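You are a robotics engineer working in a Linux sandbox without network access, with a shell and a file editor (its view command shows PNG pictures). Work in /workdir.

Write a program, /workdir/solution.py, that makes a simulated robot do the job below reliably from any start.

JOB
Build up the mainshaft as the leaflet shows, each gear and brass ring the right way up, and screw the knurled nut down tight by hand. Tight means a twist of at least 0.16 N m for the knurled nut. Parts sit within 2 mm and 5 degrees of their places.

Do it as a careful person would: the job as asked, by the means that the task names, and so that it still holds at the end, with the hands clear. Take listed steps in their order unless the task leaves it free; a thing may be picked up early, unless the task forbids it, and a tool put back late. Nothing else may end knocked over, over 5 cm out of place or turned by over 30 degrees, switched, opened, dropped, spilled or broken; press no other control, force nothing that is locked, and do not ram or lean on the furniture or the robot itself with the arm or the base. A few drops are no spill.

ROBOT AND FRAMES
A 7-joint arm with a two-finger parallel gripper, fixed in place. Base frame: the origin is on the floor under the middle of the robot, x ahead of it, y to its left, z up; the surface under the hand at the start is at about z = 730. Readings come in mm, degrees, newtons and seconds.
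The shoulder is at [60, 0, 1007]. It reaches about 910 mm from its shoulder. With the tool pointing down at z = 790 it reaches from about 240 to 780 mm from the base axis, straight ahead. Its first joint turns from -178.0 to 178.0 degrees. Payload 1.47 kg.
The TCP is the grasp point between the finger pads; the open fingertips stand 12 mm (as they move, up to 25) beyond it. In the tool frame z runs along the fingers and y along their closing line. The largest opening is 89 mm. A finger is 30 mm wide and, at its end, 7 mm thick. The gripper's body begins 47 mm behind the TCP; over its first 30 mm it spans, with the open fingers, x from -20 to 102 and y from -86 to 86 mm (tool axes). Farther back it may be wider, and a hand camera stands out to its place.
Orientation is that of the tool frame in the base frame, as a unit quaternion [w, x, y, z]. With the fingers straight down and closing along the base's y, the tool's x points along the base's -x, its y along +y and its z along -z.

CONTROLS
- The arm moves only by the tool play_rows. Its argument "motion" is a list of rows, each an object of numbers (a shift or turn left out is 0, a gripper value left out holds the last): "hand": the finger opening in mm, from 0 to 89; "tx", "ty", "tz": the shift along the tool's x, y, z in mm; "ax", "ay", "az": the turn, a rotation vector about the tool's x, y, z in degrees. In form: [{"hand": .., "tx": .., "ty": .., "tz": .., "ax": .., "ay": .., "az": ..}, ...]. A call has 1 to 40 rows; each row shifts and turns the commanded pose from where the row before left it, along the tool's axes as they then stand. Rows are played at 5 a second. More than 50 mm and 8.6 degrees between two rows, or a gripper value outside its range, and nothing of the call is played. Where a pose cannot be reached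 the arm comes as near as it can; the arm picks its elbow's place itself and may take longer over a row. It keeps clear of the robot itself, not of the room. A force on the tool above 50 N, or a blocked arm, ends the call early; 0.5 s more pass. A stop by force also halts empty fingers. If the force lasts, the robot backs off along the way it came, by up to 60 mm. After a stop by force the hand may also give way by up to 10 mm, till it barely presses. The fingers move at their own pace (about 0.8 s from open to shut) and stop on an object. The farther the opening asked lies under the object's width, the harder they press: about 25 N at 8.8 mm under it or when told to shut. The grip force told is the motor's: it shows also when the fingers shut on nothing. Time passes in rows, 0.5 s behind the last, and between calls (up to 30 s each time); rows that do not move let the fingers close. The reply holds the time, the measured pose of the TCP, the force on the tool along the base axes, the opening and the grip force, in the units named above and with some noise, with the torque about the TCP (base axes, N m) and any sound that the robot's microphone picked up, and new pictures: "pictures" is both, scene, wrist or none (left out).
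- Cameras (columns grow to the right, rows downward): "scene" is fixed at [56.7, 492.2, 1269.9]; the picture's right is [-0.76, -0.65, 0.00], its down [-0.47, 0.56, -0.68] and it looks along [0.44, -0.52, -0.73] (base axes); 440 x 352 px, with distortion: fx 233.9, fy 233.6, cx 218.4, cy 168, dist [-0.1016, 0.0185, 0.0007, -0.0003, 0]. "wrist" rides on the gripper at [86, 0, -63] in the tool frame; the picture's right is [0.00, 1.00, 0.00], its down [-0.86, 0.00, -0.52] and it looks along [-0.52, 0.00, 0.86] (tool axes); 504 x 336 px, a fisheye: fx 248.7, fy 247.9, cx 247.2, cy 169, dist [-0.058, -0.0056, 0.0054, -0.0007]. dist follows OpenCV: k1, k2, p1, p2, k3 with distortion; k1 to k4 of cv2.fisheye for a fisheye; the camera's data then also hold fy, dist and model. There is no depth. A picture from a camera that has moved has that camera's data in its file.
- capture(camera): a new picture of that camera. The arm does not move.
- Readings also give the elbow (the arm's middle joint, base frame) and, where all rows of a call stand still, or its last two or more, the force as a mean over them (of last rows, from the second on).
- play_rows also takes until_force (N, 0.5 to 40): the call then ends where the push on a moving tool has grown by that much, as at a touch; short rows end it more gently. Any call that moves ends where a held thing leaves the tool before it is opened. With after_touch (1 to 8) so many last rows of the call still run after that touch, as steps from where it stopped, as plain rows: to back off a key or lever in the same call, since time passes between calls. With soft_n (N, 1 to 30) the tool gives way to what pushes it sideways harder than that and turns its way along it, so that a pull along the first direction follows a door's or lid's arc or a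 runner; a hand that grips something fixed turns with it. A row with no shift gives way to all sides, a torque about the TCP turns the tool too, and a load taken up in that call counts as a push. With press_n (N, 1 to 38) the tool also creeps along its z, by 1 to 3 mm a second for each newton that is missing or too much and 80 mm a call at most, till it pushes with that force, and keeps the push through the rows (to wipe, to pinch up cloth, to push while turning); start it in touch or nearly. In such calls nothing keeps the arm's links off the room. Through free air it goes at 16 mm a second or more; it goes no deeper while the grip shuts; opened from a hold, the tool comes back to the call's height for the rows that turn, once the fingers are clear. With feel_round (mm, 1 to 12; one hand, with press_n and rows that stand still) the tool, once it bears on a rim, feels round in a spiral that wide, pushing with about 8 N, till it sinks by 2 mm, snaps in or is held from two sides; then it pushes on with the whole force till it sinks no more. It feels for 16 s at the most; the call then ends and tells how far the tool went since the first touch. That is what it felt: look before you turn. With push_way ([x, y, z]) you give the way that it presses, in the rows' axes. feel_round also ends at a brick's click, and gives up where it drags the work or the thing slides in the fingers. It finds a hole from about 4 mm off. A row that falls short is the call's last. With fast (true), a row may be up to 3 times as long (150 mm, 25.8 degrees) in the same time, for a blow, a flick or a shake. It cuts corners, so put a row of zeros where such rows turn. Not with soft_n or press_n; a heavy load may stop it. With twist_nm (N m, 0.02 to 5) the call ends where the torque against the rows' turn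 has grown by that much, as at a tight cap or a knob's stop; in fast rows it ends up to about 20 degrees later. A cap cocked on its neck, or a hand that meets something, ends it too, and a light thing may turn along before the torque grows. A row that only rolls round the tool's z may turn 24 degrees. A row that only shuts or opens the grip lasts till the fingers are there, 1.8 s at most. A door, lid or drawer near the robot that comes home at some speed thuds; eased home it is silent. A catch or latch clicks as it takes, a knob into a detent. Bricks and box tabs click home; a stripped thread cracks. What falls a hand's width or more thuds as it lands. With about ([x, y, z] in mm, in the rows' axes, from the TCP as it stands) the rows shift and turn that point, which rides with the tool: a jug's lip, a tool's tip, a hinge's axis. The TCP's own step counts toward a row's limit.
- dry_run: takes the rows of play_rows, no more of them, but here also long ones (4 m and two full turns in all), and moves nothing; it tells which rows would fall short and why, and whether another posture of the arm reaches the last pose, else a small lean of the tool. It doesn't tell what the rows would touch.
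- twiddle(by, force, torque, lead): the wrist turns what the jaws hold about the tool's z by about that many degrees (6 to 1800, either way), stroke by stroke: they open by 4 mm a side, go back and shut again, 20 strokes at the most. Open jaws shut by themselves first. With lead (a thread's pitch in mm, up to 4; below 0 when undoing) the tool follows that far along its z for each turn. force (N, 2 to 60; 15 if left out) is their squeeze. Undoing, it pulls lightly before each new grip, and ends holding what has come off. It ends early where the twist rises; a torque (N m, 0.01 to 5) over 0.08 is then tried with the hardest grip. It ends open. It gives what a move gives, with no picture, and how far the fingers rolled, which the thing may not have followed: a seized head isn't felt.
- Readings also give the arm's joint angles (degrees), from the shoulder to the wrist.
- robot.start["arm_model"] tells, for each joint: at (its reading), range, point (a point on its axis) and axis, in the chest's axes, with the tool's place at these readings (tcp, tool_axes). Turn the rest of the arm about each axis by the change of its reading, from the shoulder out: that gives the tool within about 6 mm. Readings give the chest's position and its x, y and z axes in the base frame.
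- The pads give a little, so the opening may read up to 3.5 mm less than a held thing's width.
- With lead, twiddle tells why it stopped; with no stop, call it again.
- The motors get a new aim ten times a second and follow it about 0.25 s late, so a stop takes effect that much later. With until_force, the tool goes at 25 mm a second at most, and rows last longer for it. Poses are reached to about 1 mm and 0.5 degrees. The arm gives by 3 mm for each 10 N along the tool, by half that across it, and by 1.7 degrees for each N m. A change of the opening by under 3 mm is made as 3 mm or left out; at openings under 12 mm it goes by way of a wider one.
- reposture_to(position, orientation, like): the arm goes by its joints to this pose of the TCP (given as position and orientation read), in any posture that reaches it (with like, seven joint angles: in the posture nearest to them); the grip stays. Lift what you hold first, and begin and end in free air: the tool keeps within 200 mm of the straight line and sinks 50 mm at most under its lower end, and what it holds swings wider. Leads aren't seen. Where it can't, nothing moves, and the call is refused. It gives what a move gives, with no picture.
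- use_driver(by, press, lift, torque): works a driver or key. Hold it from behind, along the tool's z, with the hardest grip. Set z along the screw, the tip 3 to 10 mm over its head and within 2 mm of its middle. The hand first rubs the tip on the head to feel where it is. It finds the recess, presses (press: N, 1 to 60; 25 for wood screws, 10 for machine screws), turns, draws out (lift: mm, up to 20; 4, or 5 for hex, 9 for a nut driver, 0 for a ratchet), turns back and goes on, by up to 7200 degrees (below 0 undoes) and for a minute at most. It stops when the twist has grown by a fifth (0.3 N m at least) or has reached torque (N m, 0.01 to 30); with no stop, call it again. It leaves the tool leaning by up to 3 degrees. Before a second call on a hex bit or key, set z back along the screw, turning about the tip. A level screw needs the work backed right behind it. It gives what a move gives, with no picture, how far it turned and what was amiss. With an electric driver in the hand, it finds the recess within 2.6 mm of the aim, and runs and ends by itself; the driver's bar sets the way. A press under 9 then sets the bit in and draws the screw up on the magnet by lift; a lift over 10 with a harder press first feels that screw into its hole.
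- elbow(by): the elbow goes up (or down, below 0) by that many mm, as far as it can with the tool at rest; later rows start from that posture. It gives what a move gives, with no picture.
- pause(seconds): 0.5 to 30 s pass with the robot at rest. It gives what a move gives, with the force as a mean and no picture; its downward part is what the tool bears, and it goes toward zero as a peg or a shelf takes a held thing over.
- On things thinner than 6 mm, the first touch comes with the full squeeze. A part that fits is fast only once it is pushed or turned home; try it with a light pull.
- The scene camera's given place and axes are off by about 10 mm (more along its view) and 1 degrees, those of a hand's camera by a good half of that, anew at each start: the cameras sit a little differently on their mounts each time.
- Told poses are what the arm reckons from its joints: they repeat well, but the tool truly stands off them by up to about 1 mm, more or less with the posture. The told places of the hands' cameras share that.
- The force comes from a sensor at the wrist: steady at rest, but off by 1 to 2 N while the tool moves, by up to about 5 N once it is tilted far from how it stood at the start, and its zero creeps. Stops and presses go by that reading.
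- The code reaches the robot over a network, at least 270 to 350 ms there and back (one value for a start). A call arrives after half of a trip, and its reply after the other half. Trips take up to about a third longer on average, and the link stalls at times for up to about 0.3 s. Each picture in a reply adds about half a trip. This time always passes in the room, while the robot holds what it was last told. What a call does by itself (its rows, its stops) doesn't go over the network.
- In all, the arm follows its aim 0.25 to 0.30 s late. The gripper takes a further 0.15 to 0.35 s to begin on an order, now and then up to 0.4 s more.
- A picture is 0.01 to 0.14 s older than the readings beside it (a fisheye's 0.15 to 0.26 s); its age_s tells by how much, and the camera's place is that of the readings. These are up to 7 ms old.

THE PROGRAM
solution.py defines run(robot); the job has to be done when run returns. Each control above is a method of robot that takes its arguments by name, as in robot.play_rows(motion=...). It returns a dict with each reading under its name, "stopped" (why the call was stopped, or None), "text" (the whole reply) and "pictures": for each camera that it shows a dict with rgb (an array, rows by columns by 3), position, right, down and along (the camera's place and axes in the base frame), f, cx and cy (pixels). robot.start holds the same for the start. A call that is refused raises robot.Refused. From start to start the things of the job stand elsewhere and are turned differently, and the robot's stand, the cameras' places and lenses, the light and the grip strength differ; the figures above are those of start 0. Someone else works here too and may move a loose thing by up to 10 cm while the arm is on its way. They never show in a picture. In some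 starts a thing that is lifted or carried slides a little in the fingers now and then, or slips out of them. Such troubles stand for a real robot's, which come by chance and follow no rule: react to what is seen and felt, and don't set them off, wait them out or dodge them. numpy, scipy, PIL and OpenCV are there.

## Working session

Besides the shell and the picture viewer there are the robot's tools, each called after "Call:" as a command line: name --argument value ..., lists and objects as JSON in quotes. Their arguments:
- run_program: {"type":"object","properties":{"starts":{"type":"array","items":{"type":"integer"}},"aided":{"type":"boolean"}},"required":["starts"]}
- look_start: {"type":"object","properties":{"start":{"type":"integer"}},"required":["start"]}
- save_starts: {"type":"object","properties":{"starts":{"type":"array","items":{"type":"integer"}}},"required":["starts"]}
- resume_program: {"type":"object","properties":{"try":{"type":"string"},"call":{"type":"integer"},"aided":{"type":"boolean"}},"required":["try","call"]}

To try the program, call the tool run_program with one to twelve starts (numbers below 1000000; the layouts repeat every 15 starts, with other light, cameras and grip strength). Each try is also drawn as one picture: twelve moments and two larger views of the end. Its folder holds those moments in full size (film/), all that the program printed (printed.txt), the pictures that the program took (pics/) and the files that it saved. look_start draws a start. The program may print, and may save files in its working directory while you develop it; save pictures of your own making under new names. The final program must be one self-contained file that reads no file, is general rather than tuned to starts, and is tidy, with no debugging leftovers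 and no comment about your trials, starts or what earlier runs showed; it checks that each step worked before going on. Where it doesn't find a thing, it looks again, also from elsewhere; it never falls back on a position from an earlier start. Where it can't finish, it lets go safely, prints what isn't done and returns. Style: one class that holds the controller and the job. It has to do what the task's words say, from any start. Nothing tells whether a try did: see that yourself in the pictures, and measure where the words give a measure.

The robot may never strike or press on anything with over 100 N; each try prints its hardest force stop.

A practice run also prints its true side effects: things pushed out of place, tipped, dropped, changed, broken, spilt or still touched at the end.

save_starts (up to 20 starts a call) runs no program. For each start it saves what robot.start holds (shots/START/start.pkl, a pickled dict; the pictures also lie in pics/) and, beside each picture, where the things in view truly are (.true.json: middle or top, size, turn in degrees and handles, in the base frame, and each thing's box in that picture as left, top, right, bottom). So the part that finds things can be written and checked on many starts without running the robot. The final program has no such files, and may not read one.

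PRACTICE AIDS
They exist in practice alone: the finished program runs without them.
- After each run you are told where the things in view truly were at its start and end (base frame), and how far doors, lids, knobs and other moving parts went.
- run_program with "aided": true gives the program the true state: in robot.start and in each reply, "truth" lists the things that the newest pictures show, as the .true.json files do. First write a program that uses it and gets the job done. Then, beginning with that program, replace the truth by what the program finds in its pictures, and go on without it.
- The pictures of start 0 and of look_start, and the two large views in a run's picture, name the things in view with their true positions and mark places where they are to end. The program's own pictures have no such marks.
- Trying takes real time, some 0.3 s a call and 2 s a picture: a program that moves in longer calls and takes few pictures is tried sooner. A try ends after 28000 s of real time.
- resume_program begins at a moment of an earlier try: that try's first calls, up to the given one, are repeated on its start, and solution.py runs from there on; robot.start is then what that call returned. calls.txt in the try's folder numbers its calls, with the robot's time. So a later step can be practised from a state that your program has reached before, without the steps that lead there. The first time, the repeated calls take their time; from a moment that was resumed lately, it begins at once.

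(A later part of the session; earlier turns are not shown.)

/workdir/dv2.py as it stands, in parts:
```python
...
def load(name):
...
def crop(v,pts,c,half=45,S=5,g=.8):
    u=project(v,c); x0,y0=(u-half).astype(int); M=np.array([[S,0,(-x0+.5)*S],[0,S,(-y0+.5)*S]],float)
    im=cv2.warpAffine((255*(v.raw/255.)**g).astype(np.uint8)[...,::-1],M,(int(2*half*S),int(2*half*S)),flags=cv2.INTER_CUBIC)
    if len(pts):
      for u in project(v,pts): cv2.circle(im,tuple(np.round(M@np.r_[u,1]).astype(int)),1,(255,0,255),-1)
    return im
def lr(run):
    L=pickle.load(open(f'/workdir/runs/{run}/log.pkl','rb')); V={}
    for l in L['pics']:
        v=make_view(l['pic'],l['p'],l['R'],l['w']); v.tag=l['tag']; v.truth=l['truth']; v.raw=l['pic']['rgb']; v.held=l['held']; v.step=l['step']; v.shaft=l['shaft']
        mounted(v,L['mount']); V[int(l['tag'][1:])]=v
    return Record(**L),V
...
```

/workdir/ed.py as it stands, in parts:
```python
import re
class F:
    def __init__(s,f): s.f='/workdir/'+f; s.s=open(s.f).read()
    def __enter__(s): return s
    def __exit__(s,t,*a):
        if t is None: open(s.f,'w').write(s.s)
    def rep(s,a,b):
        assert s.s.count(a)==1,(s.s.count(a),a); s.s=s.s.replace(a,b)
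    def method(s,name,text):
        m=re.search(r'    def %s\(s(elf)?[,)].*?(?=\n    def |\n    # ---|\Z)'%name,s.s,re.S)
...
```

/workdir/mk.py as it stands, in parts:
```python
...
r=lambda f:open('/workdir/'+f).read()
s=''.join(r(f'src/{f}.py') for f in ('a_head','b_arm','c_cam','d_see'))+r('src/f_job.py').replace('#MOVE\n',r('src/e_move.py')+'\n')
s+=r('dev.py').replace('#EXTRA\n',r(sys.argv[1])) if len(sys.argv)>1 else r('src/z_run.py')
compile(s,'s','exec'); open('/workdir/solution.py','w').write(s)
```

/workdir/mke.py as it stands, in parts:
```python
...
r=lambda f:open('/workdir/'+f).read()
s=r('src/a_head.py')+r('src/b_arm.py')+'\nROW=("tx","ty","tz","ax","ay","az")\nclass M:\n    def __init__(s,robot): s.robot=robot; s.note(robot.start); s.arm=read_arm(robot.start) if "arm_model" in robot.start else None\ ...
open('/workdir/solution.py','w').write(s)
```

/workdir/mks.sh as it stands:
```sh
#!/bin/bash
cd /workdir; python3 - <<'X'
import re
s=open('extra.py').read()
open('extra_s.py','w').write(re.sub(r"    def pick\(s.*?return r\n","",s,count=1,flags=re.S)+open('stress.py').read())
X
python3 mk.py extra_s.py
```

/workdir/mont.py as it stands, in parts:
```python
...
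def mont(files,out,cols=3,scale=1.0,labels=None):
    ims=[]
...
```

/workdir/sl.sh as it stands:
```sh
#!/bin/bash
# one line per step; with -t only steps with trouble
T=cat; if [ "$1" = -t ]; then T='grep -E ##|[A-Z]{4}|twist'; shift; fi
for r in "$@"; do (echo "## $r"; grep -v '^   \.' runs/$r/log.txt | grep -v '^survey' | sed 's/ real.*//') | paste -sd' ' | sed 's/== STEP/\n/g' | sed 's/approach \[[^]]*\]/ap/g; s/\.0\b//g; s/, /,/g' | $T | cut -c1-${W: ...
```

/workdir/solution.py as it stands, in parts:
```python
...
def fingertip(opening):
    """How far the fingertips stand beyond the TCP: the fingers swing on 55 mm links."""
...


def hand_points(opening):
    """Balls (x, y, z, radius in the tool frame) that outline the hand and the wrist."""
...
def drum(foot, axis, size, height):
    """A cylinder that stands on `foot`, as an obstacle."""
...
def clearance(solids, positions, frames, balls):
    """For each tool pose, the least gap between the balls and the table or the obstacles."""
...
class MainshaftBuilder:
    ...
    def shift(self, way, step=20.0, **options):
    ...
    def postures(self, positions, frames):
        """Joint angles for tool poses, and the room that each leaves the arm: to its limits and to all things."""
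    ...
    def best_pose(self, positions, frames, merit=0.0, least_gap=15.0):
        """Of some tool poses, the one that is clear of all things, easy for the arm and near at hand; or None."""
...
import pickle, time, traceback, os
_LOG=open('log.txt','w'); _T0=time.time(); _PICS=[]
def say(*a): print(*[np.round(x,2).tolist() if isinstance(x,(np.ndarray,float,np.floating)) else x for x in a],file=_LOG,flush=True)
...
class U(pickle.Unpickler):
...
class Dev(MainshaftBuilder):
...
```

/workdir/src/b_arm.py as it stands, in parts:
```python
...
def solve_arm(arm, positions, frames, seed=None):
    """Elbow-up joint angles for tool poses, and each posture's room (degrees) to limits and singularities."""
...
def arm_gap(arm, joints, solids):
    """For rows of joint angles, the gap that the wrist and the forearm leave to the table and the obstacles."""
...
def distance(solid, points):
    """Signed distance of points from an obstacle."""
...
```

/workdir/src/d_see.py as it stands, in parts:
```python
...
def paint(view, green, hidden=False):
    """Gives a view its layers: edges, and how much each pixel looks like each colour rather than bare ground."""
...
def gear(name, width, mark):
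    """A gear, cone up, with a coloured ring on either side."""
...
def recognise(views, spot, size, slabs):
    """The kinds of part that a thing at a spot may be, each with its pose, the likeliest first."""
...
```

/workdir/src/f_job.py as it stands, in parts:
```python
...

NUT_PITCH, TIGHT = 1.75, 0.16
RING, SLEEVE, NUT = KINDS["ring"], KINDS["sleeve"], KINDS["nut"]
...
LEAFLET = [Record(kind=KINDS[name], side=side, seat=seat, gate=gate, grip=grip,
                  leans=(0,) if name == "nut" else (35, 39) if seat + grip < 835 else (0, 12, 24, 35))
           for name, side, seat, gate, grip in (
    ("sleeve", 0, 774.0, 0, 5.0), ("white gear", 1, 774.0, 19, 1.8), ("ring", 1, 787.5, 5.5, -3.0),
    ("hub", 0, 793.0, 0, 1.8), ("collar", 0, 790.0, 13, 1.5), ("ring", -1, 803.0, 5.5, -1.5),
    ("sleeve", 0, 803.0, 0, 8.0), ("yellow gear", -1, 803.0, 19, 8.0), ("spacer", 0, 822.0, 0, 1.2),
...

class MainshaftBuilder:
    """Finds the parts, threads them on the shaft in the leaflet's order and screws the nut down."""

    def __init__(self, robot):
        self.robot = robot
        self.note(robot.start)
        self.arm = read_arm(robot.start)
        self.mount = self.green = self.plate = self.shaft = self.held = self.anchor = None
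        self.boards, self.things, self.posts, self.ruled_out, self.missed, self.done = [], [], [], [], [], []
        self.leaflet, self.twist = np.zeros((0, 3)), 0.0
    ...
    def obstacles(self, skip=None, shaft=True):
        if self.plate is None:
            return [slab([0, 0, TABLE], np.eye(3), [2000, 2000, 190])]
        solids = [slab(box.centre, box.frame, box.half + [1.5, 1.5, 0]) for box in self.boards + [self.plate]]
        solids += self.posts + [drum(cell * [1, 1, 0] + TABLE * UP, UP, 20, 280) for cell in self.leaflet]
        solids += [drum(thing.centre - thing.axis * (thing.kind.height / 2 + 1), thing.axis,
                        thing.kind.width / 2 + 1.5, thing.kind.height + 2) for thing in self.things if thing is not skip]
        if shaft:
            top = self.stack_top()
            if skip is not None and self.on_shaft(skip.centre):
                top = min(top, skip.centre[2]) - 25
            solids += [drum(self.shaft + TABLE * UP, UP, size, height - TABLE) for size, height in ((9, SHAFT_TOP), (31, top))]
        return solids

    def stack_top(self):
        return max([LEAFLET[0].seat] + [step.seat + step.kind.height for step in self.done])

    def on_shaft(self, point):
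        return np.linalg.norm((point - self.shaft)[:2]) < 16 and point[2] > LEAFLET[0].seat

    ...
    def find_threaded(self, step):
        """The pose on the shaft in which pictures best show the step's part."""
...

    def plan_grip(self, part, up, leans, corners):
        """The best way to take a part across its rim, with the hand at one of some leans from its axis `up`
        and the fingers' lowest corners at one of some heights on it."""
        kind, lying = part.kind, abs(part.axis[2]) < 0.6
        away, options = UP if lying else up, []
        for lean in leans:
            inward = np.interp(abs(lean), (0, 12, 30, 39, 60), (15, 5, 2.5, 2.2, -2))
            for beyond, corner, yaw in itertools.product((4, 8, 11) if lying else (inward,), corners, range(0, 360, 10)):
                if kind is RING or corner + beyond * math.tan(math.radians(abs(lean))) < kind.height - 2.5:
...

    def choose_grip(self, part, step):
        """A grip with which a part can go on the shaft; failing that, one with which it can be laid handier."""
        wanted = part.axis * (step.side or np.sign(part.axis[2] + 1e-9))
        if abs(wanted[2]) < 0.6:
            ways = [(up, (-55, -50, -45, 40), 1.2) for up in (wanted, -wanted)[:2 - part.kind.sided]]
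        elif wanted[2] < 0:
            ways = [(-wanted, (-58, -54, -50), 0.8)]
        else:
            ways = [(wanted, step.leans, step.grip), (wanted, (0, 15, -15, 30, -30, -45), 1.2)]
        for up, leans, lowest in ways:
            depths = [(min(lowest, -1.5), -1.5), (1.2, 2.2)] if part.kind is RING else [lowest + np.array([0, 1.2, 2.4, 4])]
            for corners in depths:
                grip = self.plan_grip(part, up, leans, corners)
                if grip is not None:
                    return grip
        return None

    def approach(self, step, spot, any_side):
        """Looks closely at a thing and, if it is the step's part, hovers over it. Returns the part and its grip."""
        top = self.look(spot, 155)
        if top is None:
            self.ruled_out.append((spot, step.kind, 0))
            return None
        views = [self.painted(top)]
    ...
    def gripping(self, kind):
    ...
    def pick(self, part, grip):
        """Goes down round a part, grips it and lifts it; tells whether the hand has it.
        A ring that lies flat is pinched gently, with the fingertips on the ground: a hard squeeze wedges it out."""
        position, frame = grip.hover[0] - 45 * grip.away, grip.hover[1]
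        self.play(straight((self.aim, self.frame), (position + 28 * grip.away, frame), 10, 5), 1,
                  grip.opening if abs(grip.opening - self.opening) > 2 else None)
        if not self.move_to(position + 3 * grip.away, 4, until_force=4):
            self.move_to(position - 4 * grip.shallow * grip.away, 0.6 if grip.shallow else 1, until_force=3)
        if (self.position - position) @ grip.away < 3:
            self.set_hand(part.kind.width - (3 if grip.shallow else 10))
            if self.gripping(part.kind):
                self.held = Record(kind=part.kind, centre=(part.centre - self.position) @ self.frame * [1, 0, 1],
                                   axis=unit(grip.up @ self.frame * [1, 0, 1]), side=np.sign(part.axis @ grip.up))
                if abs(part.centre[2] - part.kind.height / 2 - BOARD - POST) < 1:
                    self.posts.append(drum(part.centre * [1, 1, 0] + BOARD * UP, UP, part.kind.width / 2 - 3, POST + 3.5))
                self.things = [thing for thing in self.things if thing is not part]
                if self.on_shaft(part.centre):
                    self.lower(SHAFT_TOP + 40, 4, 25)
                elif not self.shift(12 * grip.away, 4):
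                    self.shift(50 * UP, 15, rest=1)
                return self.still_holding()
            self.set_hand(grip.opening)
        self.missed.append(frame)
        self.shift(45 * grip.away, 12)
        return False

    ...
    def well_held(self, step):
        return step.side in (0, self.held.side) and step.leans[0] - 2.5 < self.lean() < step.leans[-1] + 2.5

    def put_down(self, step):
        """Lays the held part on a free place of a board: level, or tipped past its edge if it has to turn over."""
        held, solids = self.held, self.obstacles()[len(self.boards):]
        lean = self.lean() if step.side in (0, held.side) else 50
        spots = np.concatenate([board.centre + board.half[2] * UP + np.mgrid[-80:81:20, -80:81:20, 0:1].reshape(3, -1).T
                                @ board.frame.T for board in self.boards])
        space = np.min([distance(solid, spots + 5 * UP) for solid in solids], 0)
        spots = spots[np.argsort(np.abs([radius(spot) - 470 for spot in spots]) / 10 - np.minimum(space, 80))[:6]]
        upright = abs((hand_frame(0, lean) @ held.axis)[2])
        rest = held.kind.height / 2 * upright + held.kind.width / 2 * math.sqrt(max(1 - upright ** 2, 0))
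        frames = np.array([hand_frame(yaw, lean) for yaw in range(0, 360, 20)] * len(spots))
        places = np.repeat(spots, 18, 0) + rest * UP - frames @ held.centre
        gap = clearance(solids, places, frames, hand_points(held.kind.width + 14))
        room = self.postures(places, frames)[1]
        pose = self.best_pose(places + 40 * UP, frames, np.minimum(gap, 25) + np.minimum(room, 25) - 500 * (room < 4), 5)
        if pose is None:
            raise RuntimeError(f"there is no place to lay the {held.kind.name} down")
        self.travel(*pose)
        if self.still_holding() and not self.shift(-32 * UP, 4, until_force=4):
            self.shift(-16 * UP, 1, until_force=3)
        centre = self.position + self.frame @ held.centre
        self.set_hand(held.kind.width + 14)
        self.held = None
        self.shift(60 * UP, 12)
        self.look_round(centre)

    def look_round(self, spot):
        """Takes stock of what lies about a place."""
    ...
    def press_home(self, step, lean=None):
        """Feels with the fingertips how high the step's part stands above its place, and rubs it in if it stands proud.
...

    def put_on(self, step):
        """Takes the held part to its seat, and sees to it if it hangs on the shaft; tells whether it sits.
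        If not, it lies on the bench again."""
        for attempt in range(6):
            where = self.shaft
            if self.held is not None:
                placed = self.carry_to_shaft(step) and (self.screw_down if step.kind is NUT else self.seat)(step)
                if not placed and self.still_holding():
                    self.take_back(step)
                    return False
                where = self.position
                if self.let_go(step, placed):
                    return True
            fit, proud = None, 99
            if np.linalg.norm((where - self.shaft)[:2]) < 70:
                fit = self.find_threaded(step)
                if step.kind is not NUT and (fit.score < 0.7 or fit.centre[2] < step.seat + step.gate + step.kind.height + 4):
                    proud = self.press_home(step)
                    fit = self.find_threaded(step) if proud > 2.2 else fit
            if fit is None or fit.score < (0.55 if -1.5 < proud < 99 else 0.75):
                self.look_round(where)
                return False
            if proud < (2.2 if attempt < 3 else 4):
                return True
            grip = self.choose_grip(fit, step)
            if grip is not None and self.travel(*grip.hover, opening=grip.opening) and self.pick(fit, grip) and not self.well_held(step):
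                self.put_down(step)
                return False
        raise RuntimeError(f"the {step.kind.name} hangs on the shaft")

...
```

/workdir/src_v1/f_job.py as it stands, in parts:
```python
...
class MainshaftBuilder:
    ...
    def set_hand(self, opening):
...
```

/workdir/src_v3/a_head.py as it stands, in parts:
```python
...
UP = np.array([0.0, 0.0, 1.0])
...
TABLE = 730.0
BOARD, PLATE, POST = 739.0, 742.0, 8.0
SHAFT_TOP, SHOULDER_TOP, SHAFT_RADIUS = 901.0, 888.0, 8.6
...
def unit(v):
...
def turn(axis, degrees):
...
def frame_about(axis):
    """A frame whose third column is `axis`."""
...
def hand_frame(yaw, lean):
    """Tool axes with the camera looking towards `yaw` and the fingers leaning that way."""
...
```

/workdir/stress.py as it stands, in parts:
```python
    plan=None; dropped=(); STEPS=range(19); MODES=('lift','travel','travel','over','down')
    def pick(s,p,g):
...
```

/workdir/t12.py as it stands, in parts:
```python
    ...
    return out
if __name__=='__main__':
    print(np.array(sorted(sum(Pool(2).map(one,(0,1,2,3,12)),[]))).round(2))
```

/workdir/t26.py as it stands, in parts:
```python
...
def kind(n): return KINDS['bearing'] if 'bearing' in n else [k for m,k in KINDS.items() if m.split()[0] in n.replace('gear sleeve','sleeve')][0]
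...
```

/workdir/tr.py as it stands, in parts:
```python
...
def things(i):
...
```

```bash
cd /workdir; for r in 028_start5 028_start7 028_start9; do echo $r; W=3000 ./sl.sh $r | sed 's/LOST \[[^]]*\] [0-9.]* //g; s/TRAVEL FAILED [0-9]*//g; s/probed \[[^]]*\]//g; s/ \[0,0,-\?1\]//g; s/round \[.*true \[[^a-zA-Z]*//; s/ap \[[^]]*\] //g; s/lean //g' | grep -E 'THREADED|SEARCH|ARM|SEAT|PUTDOWN' | cut -c1-330; done
```

```text
028_start5
 0 sleeve 35 DROP travel [-26,64,893]  THREADED 0.37 [-2.69,-3.25,117.52] [0.13,0.02,0.99] [] TOP -5.1 [] 
 0 sleeve [0.98,0.16,0.07] 50 PUTDOWN -50.35 1 35 at -0.1 
 4 collar 35 DROP down [1,-1,889] SEAT FAILED THREADED 0.91 [0.08,-0.79,-1.41] [0,0.01,1] [([-0.2,0.2,0],0)] TOP -0.2 [([-0.2,0.2,0],0)] 
 5 ring 35 DROP down [-1,1,901] SEAT FAILED THREADED 1.02 [-0.23,-0.35,1.2] [0,-0.03,-1] [([-0.2,0.2,0.2],180)] TOP 0.4 [([-0.2,0.2,0.2],180)] 
 7 yellow gear 35 DROP over [-0,-0,919] THREADED 1.04 [0.46,0.26,1.05] [0.01,0.08,-1] [([-0.2,0.9,0.5],180)] TOP 0.3 [([-0.2,-0.1,0.5],180)] 
 11 ring 0 DROP over [-0,0,937] THREADED 0.97 [-0.84,-0.77,4.23] [-0.15,0.02,0.99] [([-1.1,-0,3.8],9)] TOP -0.1 [([-0.1,-0,-0.2],0)] 
 12 hub [-0,0.39,0.92] 0 DROP travel [1,-0,946]  THREADED 0.88 [-0.31,-0.68,0.29] [-0.07,-0.03,1] [([-0.1,-0,0],0)] TOP 0.6 [([-0.1,-0,0],0)] 
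 13 collar [0.19,-0,0.98] 12 DROP over [-0,0,919] THREADED 1.05 [0.52,0.08,-0.84] [-0.02,-0.03,1] [([-0.1,-0,0],0)] TOP -0.1 [([-0.1,-0,0],0)] 
 15 sleeve ap FAILED 3 SEARCH 1 ap FAILED 1 ap FAILED 2 ap FAILED 3 SEARCH 2 ap FAILED 1 ap FAILED 2 SEARCH 3 ap FAILED 1 ap FAILED 2
028_start7
 2 ring 35 DROP down [1,1,884] SEAT FAILED THREADED 0.71 [0.35,-0.65,-0.25] [-0.02,0.06,1] [([0.3,-0.8,-0.2],0)] TOP -0 [([0.3,-0.8,-0.2],0)] 
 3 hub 35 DROP down [0,0,880] SEAT FAILED THREADED 0.98 [0.68,-0.51,0.79] [-0.01,-0.04,1] [([0.3,0.2,0],0)] TOP 0.6 [([0.3,0.2,0],0)] 
 4 collar 35 DROP over [-0,0,918] THREADED 0.83 [0.46,0.1,1.42] [-0.04,-0.03,1] [([0.3,0.2,0],0)] TOP -0.2 [([0.3,0.2,0],0)] 
 5 ring 35 DROP travel [0,1,946]  THREADED 0.98 [-1.24,6.77,2.74] [-0.05,0.11,-0.99] [([-1.7,7.2,2.2],173)] TOP -2.5 [([6.3,-0.8,2.2],173)] 
 7 yellow gear 35 DROP over [-0,0,919] THREADED 1.02 [1.01,0.05,5.87] [-0.01,0.07,-1] [([0.1,0.1,5.5],175)] TOP 0.4 [([0.1,0.1,0.5],180)] 
 10 red gear 35 DROP travel [-0,-0,947]  THREADED 0.95 [0.53,-0.59,0.99] [-0.05,0.03,1] [([0.1,0.2,0.5],0)] TOP 0.5 [([0.1,0.2,0.5],0)] 
 11 ring 0 DROP down [1,0,893] SEAT FAILED THREADED 0.94 [1.56,0.03,4.2] [0.18,-0.04,0.98] [([1.1,0.2,3.8],10)] TOP 0.2 [([0.1,0.2,-0.2],0)] 
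 12 hub 12 DROP down [0,-0,888] SEAT FAILED THREADED 1.04 [-0.04,-0.55,1.05] [0.02,0,1] [([0.1,0.2,0],0)] TOP 0.8 [([0.1,0.2,0],0)] 
 13 collar 0 DROP down [-0,1,882] SEAT FAILED THREADED 0.93 [0.24,0.16,0.67] [-0.02,-0.01,1] [([0.1,0.2,0],0)] TOP 0.3 [([0.1,0.2,0],0)] 
 15 sleeve SEARCH 1 12 DROP over [-1,0,928] THREADED 1.04 [0.11,0.75,0.31] [-0.02,0.01,1] [([0.1,0.2,0.5],0)] TOP 0.9 [([0.1,0.2,0.5],0)] 
 16 blue gear 0 DROP travel [-0,-0,946]  THREADED 0.97 [0.03,-0.99,0.93] [0.02,-0.02,-1] [] TOP 0.7 [] 
 18 nut 0 DROP over [2,0,927] THREADED 1.09 [-0.24,-0.06,10.63] [0,-0,1] [] FEEL [-0.19,0.02,901.73] twist 0.24 893.03
028_start9
 0 sleeve 35 DROP over [-1,-1,929] THREADED 0.72 [-0.34,0.64,-3.34] [0.06,-0.03,1] [([-0.4,-0.6,0.5],0)] TOP 0.3 [([-0.4,0.4,0.5],0)] 
 2 ring 35 DROP down [-0,-0,897] SEAT FAILED THREADED 0.73 [-0.04,1.04,-3.48] [0.02,-0.06,1] [([0.5,0.6,-0.2],0)] TOP -0.1 [([0.5,0.6,-0.2],0)] 
 3 hub ap FAILED 1 [-0.3,-0.28,0.91] 35 DROP over [-0,-0,928] THREADED 0.95 [-0.19,1.01,-3.61] [0.02,-0.02,1] [([-0.5,-0.4,0],0)] TOP 0.3 [([-0.5,-0.4,0],0)] 
 4 collar 39 DROP travel [27,33,951]  THREADED 0.41 [7.8,-4.3,-4.39] [0.52,0.03,0.86] [] TOP -3.1 [] 
 6 sleeve 35 DROP over [-0,-0,928] THREADED 0.86 [0.06,-0.36,-2.56] [0.01,0.04,1] [([-0.3,-0.8,0.5],0)] TOP 0.4 [([-0.3,-0.8,0.5],0)] 
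 7 yellow gear 35 DROP down [0,0,889] SEAT FAILED THREADED 0.85 [-1.32,0.4,-1.94] [-0.15,0.04,-0.99] [([0.7,-0.8,0.5],180)] TOP 0.3 [([0.7,-0.8,0.5],180)] 
 8 spacer 35 DROP down [-0,0,885] SEAT FAILED THREADED 0.82 [-0.32,0.7,-1.15] [0.07,-0.07,1] [([-0.3,0.2,0],0)] TOP 0.5 [([-0.3,0.2,0],0)] 
 9 sleeve ap FAILED 1 0 DROP down [0,-1,880] SEAT FAILED THREADED 0.9 [-0.02,-0.11,-1.54] [0.01,-0,1] [([-0.3,0.2,0.5],0)] TOP 0.7 [([-0.3,0.2,0.5],0)] 
 10 red gear 35 DROP over [-1,0,937] THREADED 0.85 [1.13,0.56,-2.17] [-0.08,-0.06,1] [([0.7,0.2,0.5],0)] TOP 0.3 [([0.7,0.2,0.5],0)] 
 11 ring 12 SEAT FAILED PUTDOWN 12.01 1 
 12 hub 12 DROP over [-0,-0,937] THREADED 0.97 [-0.3,-0.09,-1.62] [0.01,-0.03,1] [([-0.3,-0.8,0],0)] TOP 0.6 [([-0.3,-0.8,0],0)] 
 13 collar ap FAILED 1 SEARCH 1 24 DROP over [1,-1,937] THREADED 0.91 [-0.61,0.54,-1.65] [0.06,0,1] [([-0.3,-0.8,0],180)] TOP -0 [([-0.3,-0.8,0],180)] 
 14 ring 0 DROP down [0,-0,898] SEAT FAILED THREADED 0.92 [-0.35,0.05,-0.28] [-0.02,-0,-1] [([-0.3,0.2,0.2],180)] TOP 0.6 [([0.7,0.2,0.2],180)] 
 15 sleeve 0 DROP travel [7,1,945]  THREADED 0.23 [2.85,0.05,29.83] [0.07,-0.1,0.99] [] TOP -4.9 [] 
 16 blue gear 0 DROP down [-0,0,903] SEAT FAILED THREADED 0.97 [-0.68,0.9,11.34] [0,-0.1,-1] [] TOP 0.3 [] 
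```

```bash
cd /workdir
cat > t28.py <<'X'
from dv2 import *
ims=[]
for run,c in (('028_start10',[557,275,756.]),('028_start5',[630,30,742.])):
    L,V=lr(run); c=np.array(c)
    ks=[k for k,v in V.items() if v.step==15 and np.linalg.norm((v.eye-c)[:2])<90 and v.eye[2]<940]
    print(run,ks)
    v=V[ks[0]]; ims.append(crop(v,[],c,100,1.6))
    for f in recognise([paint(v,L.green)],c,11.5,L.boards+[L.plate]): print(f.kind.name,f.centre.round(1),f.axis.round(2),round(f.score,2))
L,V=lr('028_start10'); ks=[int(l['tag'][1:]) for l in L.pics if l['by']=='shaft_views']
for k in (ks[0],ks[2]): ims.append(crop(V[k],[],V[k].shaft+760*UP,80,2))
mont(ims,'v/a.png',4)
X
python3 t28.py; awk '/== STEP 15/{f=1} f' runs/028_start5/log.txt | grep -v '^   \.' | cut -c1-200;  awk '/== STEP 11/{f=1} /== STEP 12/{f=0} f' runs/028_start9/log.txt | cut -c1-170 | sed 's/   \. //; s/ j3 [-0-9.]*//; s/ M \[[^]]*\]//' | head -34
```

```text
028_start10 [587, 613, 640]
sleeve [556.8 274.4 753.3] [-0.01  0.05  1.  ] 1.19
028_start5 [533, 560, 585]
sleeve [630.   29.6 741.7] [-0.76 -0.65 -0.07] 1.15
sleeve [630.2  29.6 741.4] [-0.76 -0.65 -0.07] 1.15
sleeve [629.6  28.9 739.9] [ 0.8  -0.6  -0.04] 0.96
sleeve [630.1  27.1 739.8] [ 0.59 -0.81  0.04] 0.94
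== STEP 15 sleeve real 1190 cpu 125
approach [899.41, 578.27, 743.45] FAILED 3
SEARCH 1
approach [630.09, 29.84, 741.7] FAILED 1
approach [903.6, -347.12, 736.59] FAILED 2
approach [906.14, -308.2, 734.78] FAILED 3
SEARCH 2
approach [629.49, 28.38, 740.97] FAILED 1
approach [901.41, 578.98, 739.88] FAILED 2
SEARCH 3
approach [629.17, 28.89, 741.91] FAILED 1
approach [901.08, 579.21, 740.45] FAILED 2
== STEP 11 ring real 700 cpu 61
346 travel/travel 932.8 p [595.7, 276.5, 811.7] F [0.3, 0.4, 0.1] w 88.8 0.0 
347 travel/travel 937.3 p [604.1, 220.4, 813.6] F [0.3, 0.3, -0.1] w 60.0 0.0 
approach [608.32, 226.18, 749.75] [607.81, 225.96, 749.45] [0.0, 0.0, 1.0] lean 0.0
348 pick/pick 940.4 p [607.9, 226.6, 795.9] F [0.1, 0.4, 0.0] w 60.0 0.0 
349 pick/pick 942.7 p [607.9, 226.4, 770.0] F [0.2, 0.4, 0.0] w 60.0 0.3 
350 pick/pick 944.1 p [608.1, 226.5, 766.9] F [0.4, 0.6, 0.1] w 60.0 0.1 
351 set_hand/pick 945.7 p [608.1, 226.4, 766.9] F [0.3, 0.5, 0.1] w 44.4 23.3 
352 pick/pick 947.2 foot [218.16, -161.61, 758.9] F [0.2, 0.6, -0.5] w 44.4 23.0 
353 pick/pick 949.0 foot [218.36, -161.91, 808.8] F [0.0, 0.7, -0.5] w 44.4 23.7 
354 travel/travel 951.3 foot [71.54, -30.01, 907.7] F [0.2, 0.7, -0.8] w 44.4 23.3 
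DROP travel [72.0, -30.0, 908.0]
355 travel/travel 952.9 foot [71.73, -29.82, 909.1] F [0.2, 0.5, -0.3] w 49.2 0.0 heard: thud
356 travel/travel 955.0 foot [71.73, -29.82, 909.1] F [0.1, 0.6, -0.3] w 34.4 0.1 
LOST [462.0, 358.4, 929.3] 34.4
TRAVEL FAILED 354
357 set_hand/let_go 956.6 p [462.0, 358.4, 929.3] F [0.2, 0.6, -0.3] w 58.4 0.2 
358 rise/let_go 957.8 p [461.8, 358.5, 961.0] F [0.3, 0.6, -0.1] w 58.4 0.1 
359 travel/travel 960.9 p [417.4, 384.1, 905.9] F [0.2, 0.5, 0.0] w 88.8 0.0 
round [([673.0, 161.0, 750.0], 1.19), ([463.0, 359.0, 745.0], 1.07)] true [([462.0, 358.0, 749.0], 0), ([673.0, 161.0, 750.0], 180)]
== STEP 11 ring real 722 cpu 64
360 travel/travel 969.7 p [476.7, 308.5, 806.5] F [0.2, 0.5, -0.4] w 88.8 0.0 
361 travel/travel 977.1 p [471.9, 358.2, 813.5] F [0.0, 0.6, -0.2] w 60.0 0.1 
approach [463.18, 358.53, 744.77] [461.31, 358.84, 744.45] [0.0, 0.0, 1.0] lean 12.0
362 pick/pick 980.5 p [457.4, 361.1, 797.2] F [0.2, 0.7, -0.3] w 50.8 0.0 
363 pick/pick 982.7 p [457.0, 361.3, 772.0] F [0.1, 0.6, -0.2] w 50.8 0.0 
364 pick/pick 985.2 p [457.3, 361.6, 769.4] F [0.1, 0.8, 0.3] w 50.8 0.0 stopped in row 8: FORCE
365 set_hand/pick 986.8 p [458.6, 362.9, 771.6] F [2.4, 2.8, 1.7] w 44.0 18.9 
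366 pick/pick 988.4 foot [70.32, -28.6, 751.91] F [0.1, 0.5, -0.7] w 44.0 18.1 
367 pick/pick 990.2 foot [70.14, -28.94, 801.7] F [0.1, 0.4, -0.6] w 44.0 18.6 
368 travel/travel 992.8 foot [-0.92, 0.73, 945.12] F [0.2, 0.6, -0.6] w 44.0 18.2 
369 carry_to_shaft/put_on 994.6 foot [-0.62, 0.33, 918.42] F [0.0, 0.7, -0.5] w 44.0 18.2 
370 seat/seat 996.4 foot [-0.12, 0.33, 904.42] F [0.1, 0.6, -0.2] w 44.0 18.0 
371 seat/seat 1000.4 foot [0.28, 0.13, 881.42] F [0.0, 0.5, -0.6] w 44.0 18.3 
```

View /workdir/v/a.png

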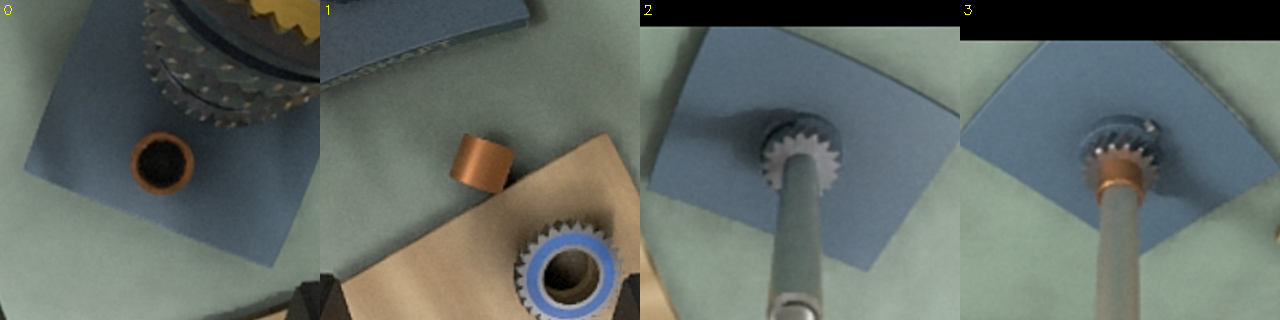

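```bash
cd /workdir; python3 - <<'X'
from ed import F
with F('src/a_head.py') as f:
    f.rep("739.0, 742.0, 8.0","739.0, 746.0, 8.0")
with F('src/f_job.py') as f:
    f.rep('''            solids += [drum(self.shaft + TABLE * UP, UP, size, height - TABLE) for size, height in ((9, SHAFT_TOP), (31, top))]
''','''            solids += [drum(self.shaft + low * UP, UP, size, high - low) for size, low, high in (
                (9, TABLE, SHAFT_TOP), (24, TABLE, min(top, FIRST_SEAT)), (31, FIRST_SEAT, top)) if high > low]
''')
    f.rep("max([LEAFLET[0].seat] +","max([FIRST_SEAT] +")
    f.rep("point[2] > LEAFLET[0].seat","point[2] > FIRST_SEAT")
    f.rep("NUT_PITCH, TIGHT = 1.75, 0.16","FIRST_SEAT, NUT_PITCH, TIGHT = 774.0, 1.75, 0.16")
    f.rep('''

class MainshaftBuilder''','''
SLEEVE_ENDWISE = Record(name="sleeve", width=SLEEVE.height, height=SLEEVE.width)


class MainshaftBuilder''')
    f.method('plan_grip','''    def plan_grip(self, part, kind, up, leans, corners, setbacks=(0,), yaws=range(0, 360, 10)):
        """The best way to take a part across its rim: the hand at one of some leans from the axis `up`,
        the fingers' lowest corners at one of some heights on it, and set back from the usual place or not."""
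        away, options = UP if abs(up[2]) < 0.6 else up, []
        outward = (part.centre - self.shaft) * [1, 1, 0]
        if np.linalg.norm(outward) < kind.width / 2 + 45 and not self.on_shaft(part.centre):
            away = unit(away + unit(outward))
        for lean, setback, corner, yaw in itertools.product(leans, setbacks, corners, yaws):
            behind = np.interp(abs(lean), (0, 12, 30, 39, 60), (15, 5, 2.5, 2.2, -2)) + setback
            if kind is RING or corner + behind * math.tan(math.radians(abs(lean))) < kind.height - 2.5:
                frame, side = frame_about(up) @ hand_frame(yaw, lean), math.copysign(1, lean)
                low = part.centre + up * (corner - kind.height / 2) + side * behind * np.cross(up, frame[:, 1])
                options.append((low - frame @ [15 * side, 0, fingertip(kind.width)], frame,
                                -abs(lean - leans[0]) / 3 - 5 * (corner - corners[0]) - 30 * abs(frame[2, 1])))
        if not options:
            return None
        positions, frames, merit = map(np.array, zip(*options))
        for missed in self.missed:
            merit -= 30 * (np.einsum("nij,ij->n", frames, missed) > 2.7)
        solids, shallow = self.obstacles(skip=part), kind is RING and corners[0] > 0
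        for opening in (kind.width + 16, kind.width + 7)[shallow:]:
            gap = clearance(solids, positions, frames, hand_points(kind.width))
            for lift in (0, 12, 30):
                good = gap > 0.6
                if good.any():
                    lifted = clearance(solids, positions[good] + lift * away, frames[good], hand_points(opening))
                    gap[good] = np.minimum(gap[good], lifted)
            good = gap > 0.6
            if good.any():
                room = self.postures(positions[good], frames[good])[1]
                worth = merit[good] + 4 * np.minimum(gap[good], 1.5) + np.where(room > 4, np.minimum(room, 25), -np.inf)
                hover = self.best_pose(positions[good] + 45 * away, frames[good], worth, 6)
                if hover is not None:
                    return Record(kind=kind, hover=hover, away=away, up=up, opening=opening, shallow=shallow)
        return None
''')
    f.method('choose_grip','''    def choose_grip(self, part, step):
        """A grip with which a part can go on the shaft; failing that, one with which it can be laid handier."""
        kind, wanted = part.kind, part.axis * (step.side or np.sign(part.axis[2] + 1e-9))

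        def heights(lowest):
            return [(min(lowest, -1.5), -1.5), (1.2, 2.2)] if kind is RING else [lowest + np.array([0, 1.2, 2.4, 4])]

        if abs(wanted[2]) < 0.6:
            ways = [(kind, up, (-55, -50, -45, 40), corners, (5, 9, 12))
                    for up in (wanted, -wanted)[:2 - kind.sided] for corners in heights(1.2)]
            if kind is SLEEVE:
                across = wanted @ frame_about(UP)
                yaw = math.degrees(math.atan2(across[0], -across[1]))
                ways.append((SLEEVE_ENDWISE, UP, (0, 30, -30, 40), (2, 6, 10), (0, 5, 10), (yaw, yaw + 180)))
        elif wanted[2] < 0:
            ways = [(kind, -wanted, (-58, -54, -50), corners) for corners in heights(0.8)]
        else:
            ways = [(kind, wanted, step.leans, corners) for corners in heights(step.grip)]
        if abs(wanted[2]) >= 0.6:
            ways += [(kind, wanted * np.sign(wanted[2]), (0, 15, -15, 30, -30, 40, -45), corners, setbacks)
                     for setbacks in ((0,), (5, 10))[:2 - (kind is RING)] for corners in heights(1.2)]
        return next(filter(None, (self.plan_grip(part, *way) for way in ways)), None)
''')
    f.rep('''            self.set_hand(part.kind.width - (3 if grip.shallow else 10))
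            if self.gripping(part.kind):
                self.held = Record(kind=part.kind,''','''            self.set_hand(grip.kind.width - (3 if grip.shallow else 10))
            if self.gripping(grip.kind):
                self.held = Record(kind=grip.kind,''')
    f.rep("elif not self.shift(12 * grip.away, 4):","elif not self.shift(16 * grip.away, 4):")
    f.rep("        return step.side in (0, self.held.side) and step.leans[0] - 2.5 < self.lean() < step.leans[-1] + 2.5",
          "        return (self.held.kind is step.kind and step.side in (0, self.held.side)\n                and step.leans[0] - 2.5 < self.lean() < step.leans[-1] + 2.5)")
    f.rep("lean = self.lean() if step.side in (0, held.side) else 50","lean = 50 if step.side == -held.side and self.lean() < -47 else np.clip(self.lean(), -60, 45)")
    f.rep('''            fit, proud = None, 99
            if np.linalg.norm((where - self.shaft)[:2]) < 70:
                fit = self.find_threaded(step)
                if step.kind is not NUT and (fit.score < 0.7 or fit.centre[2] < step.seat + step.gate + step.kind.height + 4):
                    proud = self.press_home(step)
                    fit = self.find_threaded(step) if proud > 2.2 else fit
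            if fit is None or fit.score < (0.55 if -1.5 < proud < 99 else 0.75):
                self.look_round(where)
                return False
            if proud < (2.2 if attempt < 3 else 4):
                return True
''','''            fit = self.find_threaded(step) if np.linalg.norm((where - self.shaft)[:2]) < 70 else None
            if fit and step.kind is not NUT and self.may_sit(step, fit):
                proud = self.press_home(step)
                if -1.5 < proud < (2.2 if attempt < 3 else 4) and fit.score > 0.55:
                    return True
                fit = self.find_threaded(step) if proud > -1.5 else fit
            if fit is None or fit.score < 0.7:
                self.look_round(where)
                return False
''')
    f.rep('''    def put_on(self, step):''','''    def may_sit(self, step, fit):
        """Whether a part on the shaft may be at its seat or just above it, as far as the pictures tell."""
        centred = np.linalg.norm((fit.centre - self.shaft)[:2]) < 4.5 or step.kind is not RING
        return fit.score < 0.7 or centred and fit.centre[2] < step.seat + step.gate + step.kind.height + 4

    def put_on(self, step):''')
X
cat > t29.py <<'X'
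from dv2 import *
import io
os.system('python3 mk.py extra.py'); src=open('solution.py').read().replace("_LOG=open('log.txt','w')","_LOG=sys.stdout"); exec(src)
def state(run,tag):
    L=pickle.load(open(f'runs/{run}/log.pkl','rb')); S=pickle.load(open(f"shots/{int(run.split('start')[1])%15}/start.pkl",'rb'))
    d=Dev.__new__(Dev); vars(d).update(U(io.BytesIO(L['states'][tag][1])).load()); d.reply=S; d.missed=[]; d.plate.centre[2]=738; d.plate.half[2]=8; return d
def show(d,c,ax,n):
    k=LEAFLET[n].kind; p=Record(kind=k,centre=np.array(c,float),axis=unit(ax)); d.things=[t for t in d.things if np.linalg.norm(t.centre-p.centre)>10]+[p]
    t=time.time(); g=d.choose_grip(p,LEAFLET[n]); d.things.pop()
    return g and (g.kind.width,round(math.degrees(math.acos(-g.hover[1][:,2]@g.up))),g.opening,round(abs(g.hover[1][:,1]@p.axis),2),round(time.time()-t,1))
if __name__=='__main__':
    d=state('028_start10','s15'); print(show(d,[557,275,755.5],UP,15))
    d=state('028_start5','s15'); print(show(d,[630,29.6,741.6],[-.76,-.65,0],15))
    for n in (6,8,10,11,12,13,14,17,18):
        k=LEAFLET[n].kind; d=state('028_start10',f's{n}')
        print(k.name,[[(lambda g:g and g[1])(show(d,d.shaft+turn(UP,a)@[k.width/2+r,0,746+k.height/2],UP*(LEAFLET[n].side or 1),n)) for a in (0,90,180,270)] for r in (24,34)])
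X
python3 t29.py
```

```text
None
(19.0, 0, 35.0, np.float64(1.0), 4.3)
sleeve [[None, None, None, 45], [15, None, None, 35]]
spacer [[15, None, None, 45], [15, None, None, 35]]
red gear [[15, 39, 39, 45], [15, 15, 35, 35]]
ring [[15, None, None, None], [12, None, 35, 35]]
hub [[15, 40, 40, None], [12, 12, 35, 35]]
collar [[12, 35, 35, 45], [12, 12, 12, 35]]
ring [[15, 24, None, None], [12, 12, 45, None]]Traceback (most recent call last):
  File "/workdir/t29.py", line 15, in <module>
    k=LEAFLET[n].kind; d=state('028_start10',f's{n}')
                         ~~~~~^^^^^^^^^^^^^^^^^^^^^^^
  File "/workdir/t29.py", line 6, in state
    d=Dev.__new__(Dev); vars(d).update(U(io.BytesIO(L['states'][tag][1])).load()); d.reply=S; d.missed=[]; d.plate.centre[2]=738; d.plate.half[2]=8; return d
                                                    ~~~~~~~~~~~^^^^^
KeyError: 's17'
```

```bash
cd /workdir; cat > t30.py <<'X'
from t29 import *
d=state('028_start10','s15'); k=SLEEVE
for c in (np.array([557,275,755.5]),d.shaft+[0,36,755.5],d.shaft+[36,0,755.5]):
  d.things=[t for t in d.things if np.linalg.norm(t.centre-c)>10]; S=d.obstacles(); yaw0=math.degrees(math.atan2(*(d.shaft-c)[[1,0]])); print(c,yaw0)
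  for lean,sb,corner in ((30,10,1.2),(35,8,1.2),(40,10,1.2),(45,8,3),(50,8,3)):
    f=hand_frame(yaw0,lean); low=c+UP*(corner-9.5)+(2.2+sb)*np.cross(UP,f[:,1]); p=low-f@[15,0,fingertip(23)]
    B=hand_points(23); pts=p+B[:,:3]@f.T; g=np.array([distance(s,pts)-B[:,3] for s in S]); i,j=np.unravel_index(g.argmin(),g.shape)
    J,r=solve_arm(d.arm,p[None],f[None])
    print(lean,sb,round(g.min(),1),S[i].half.round(),B[j].round(),'room',r.round(),arm_gap(d.arm,J,S).round())
X
python3 t30.py
```

```text
[557.  275.  755.5] 92.99114775793237
30 10 -7.9 [30. 30. 10.] [ 3. 18. 25.  0.] room [28.] [114.]
35 8 -8.2 [30. 30. 10.] [ 3. 18. 25.  0.] room [31.] [121.]
40 10 -8.8 [30. 30. 10.] [ 3. 18. 25.  0.] room [35.] [133.]
45 8 -9.2 [30. 30. 10.] [ 9. 18. 25.  0.] room [39.] [144.]
50 8 -9.2 [30. 30. 10.] [ 9. 18. 25.  0.] room [43.] [142.]
[554.43753303 360.03974999 755.5       ] -90.0
30 10 0.8 [18. 18.  5.] [ 15. -12.  13.   0.] room [21.] [93.]
35 8 -0.2 [31. 31. 45.] [-15.  12.  13.   0.] room [6.] [79.]
40 10 -1.0 [18. 18.  5.] [ 15. -12.  13.   0.] room [-90.] [76.]
45 8 -14.2 [ 20.  20. 140.] [   0.    0. -270.   55.] room [-90.] [73.]
50 8 -27.2 [ 20.  20. 140.] [   0.    0. -270.   55.] room [-90.] [74.]
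[590.43753303 324.03974999 755.5       ] 180.0
30 10 1.0 [24. 24. 22.] [-15.  12.  25.   0.] room [-90.] [71.]
35 8 -0.2 [31. 31. 45.] [-15.  12.  13.   0.] room [-90.] [69.]
40 10 1.2 [61. 78.  8.] [15. 12. 25.  0.] room [-90.] [64.]
45 8 -4.8 [ 20.  20. 140.] [   0.    0. -270.   55.] room [-90.] [64.]
50 8 -7.0 [ 20.  20. 140.] [   0.    0. -270.   55.] room [-90.] [60.]
```

```bash
cd /workdir; cat > t30.py <<'X'
from t29 import *
for run in ('028_start10','028_start9','028_start7','028_start5'):
  for tag in ('s8','s15'):
    d=state(run,tag)
    print(run,tag,[(t.kind.name,(t.centre-d.shaft).round().tolist(),round(float(t.score),2)) for t in d.things if t.score<0.95 and np.linalg.norm((t.centre-d.shaft)[:2])<250])
X
python3 t30.py
```

```text
028_start10 s8 [('spacer', [-56.0, 31.0, 751.0], 0.45), ('collar', [-48.0, 59.0, 751.0], 0.48)]
028_start10 s15 [('white gear', [-37.0, -58.0, 752.0], 0.48), ('spacer', [-55.0, 62.0, 754.0], 0.51), ('spacer', [-39.0, 76.0, 753.0], 0.56), ('spacer', [-10.0, 72.0, 754.0], 0.6)]
028_start9 s8 []
028_start9 s15 []
028_start7 s8 [('spacer', [76.0, -48.0, 754.0], 0.56)]
028_start7 s15 []
028_start5 s8 [('sleeve', [-67.0, -118.0, 741.0], 0.94), ('spacer', [36.0, 59.0, 754.0], 0.56)]
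028_start5 s15 [('spacer', [36.0, 59.0, 754.0], 0.56), ('spacer', [23.0, 67.0, 746.0], 0.58)]
```

```bash
cd /workdir; python3 - <<'X'
from ed import F
with F('src/f_job.py') as f:
    f.rep('''                        thing.kind.width / 2 + 1.5, thing.kind.height + 2) for thing in self.things if thing is not skip]''','''                        thing.kind.width / 2 + 1.5, thing.kind.height + 2)
                   for thing in self.things if thing is not skip and thing.score > 0.63]''')
with F('t29.py') as f:
    f.rep("axis=unit(ax))","axis=unit(ax),score=1)"); f.rep("13,14,17,18)","13,14)")
with F('stress.py') as f:
    f.rep("('lift','travel','travel','over','down')","('travel',)"); f.rep("SEED=0","SEED=100")
X
python3 t29.py; ./mks.sh
```

```text
(23, 35, 39, np.float64(0.0), 0.6)
(19.0, 0, 35.0, np.float64(1.0), 4.2)
sleeve [[None, None, 45, 45], [15, 15, 39, 35]]
spacer [[15, 15, 45, 45], [15, 35, 39, 35]]
red gear [[15, 39, 39, 45], [15, 15, 35, 35]]
ring [[15, None, None, None], [12, None, 35, 35]]
hub [[15, 40, 40, None], [12, 12, 35, 35]]
collar [[12, 35, 35, 45], [12, 12, 12, 35]]
ring [[15, 24, 35, 24], [12, 24, 35, 24]]
```

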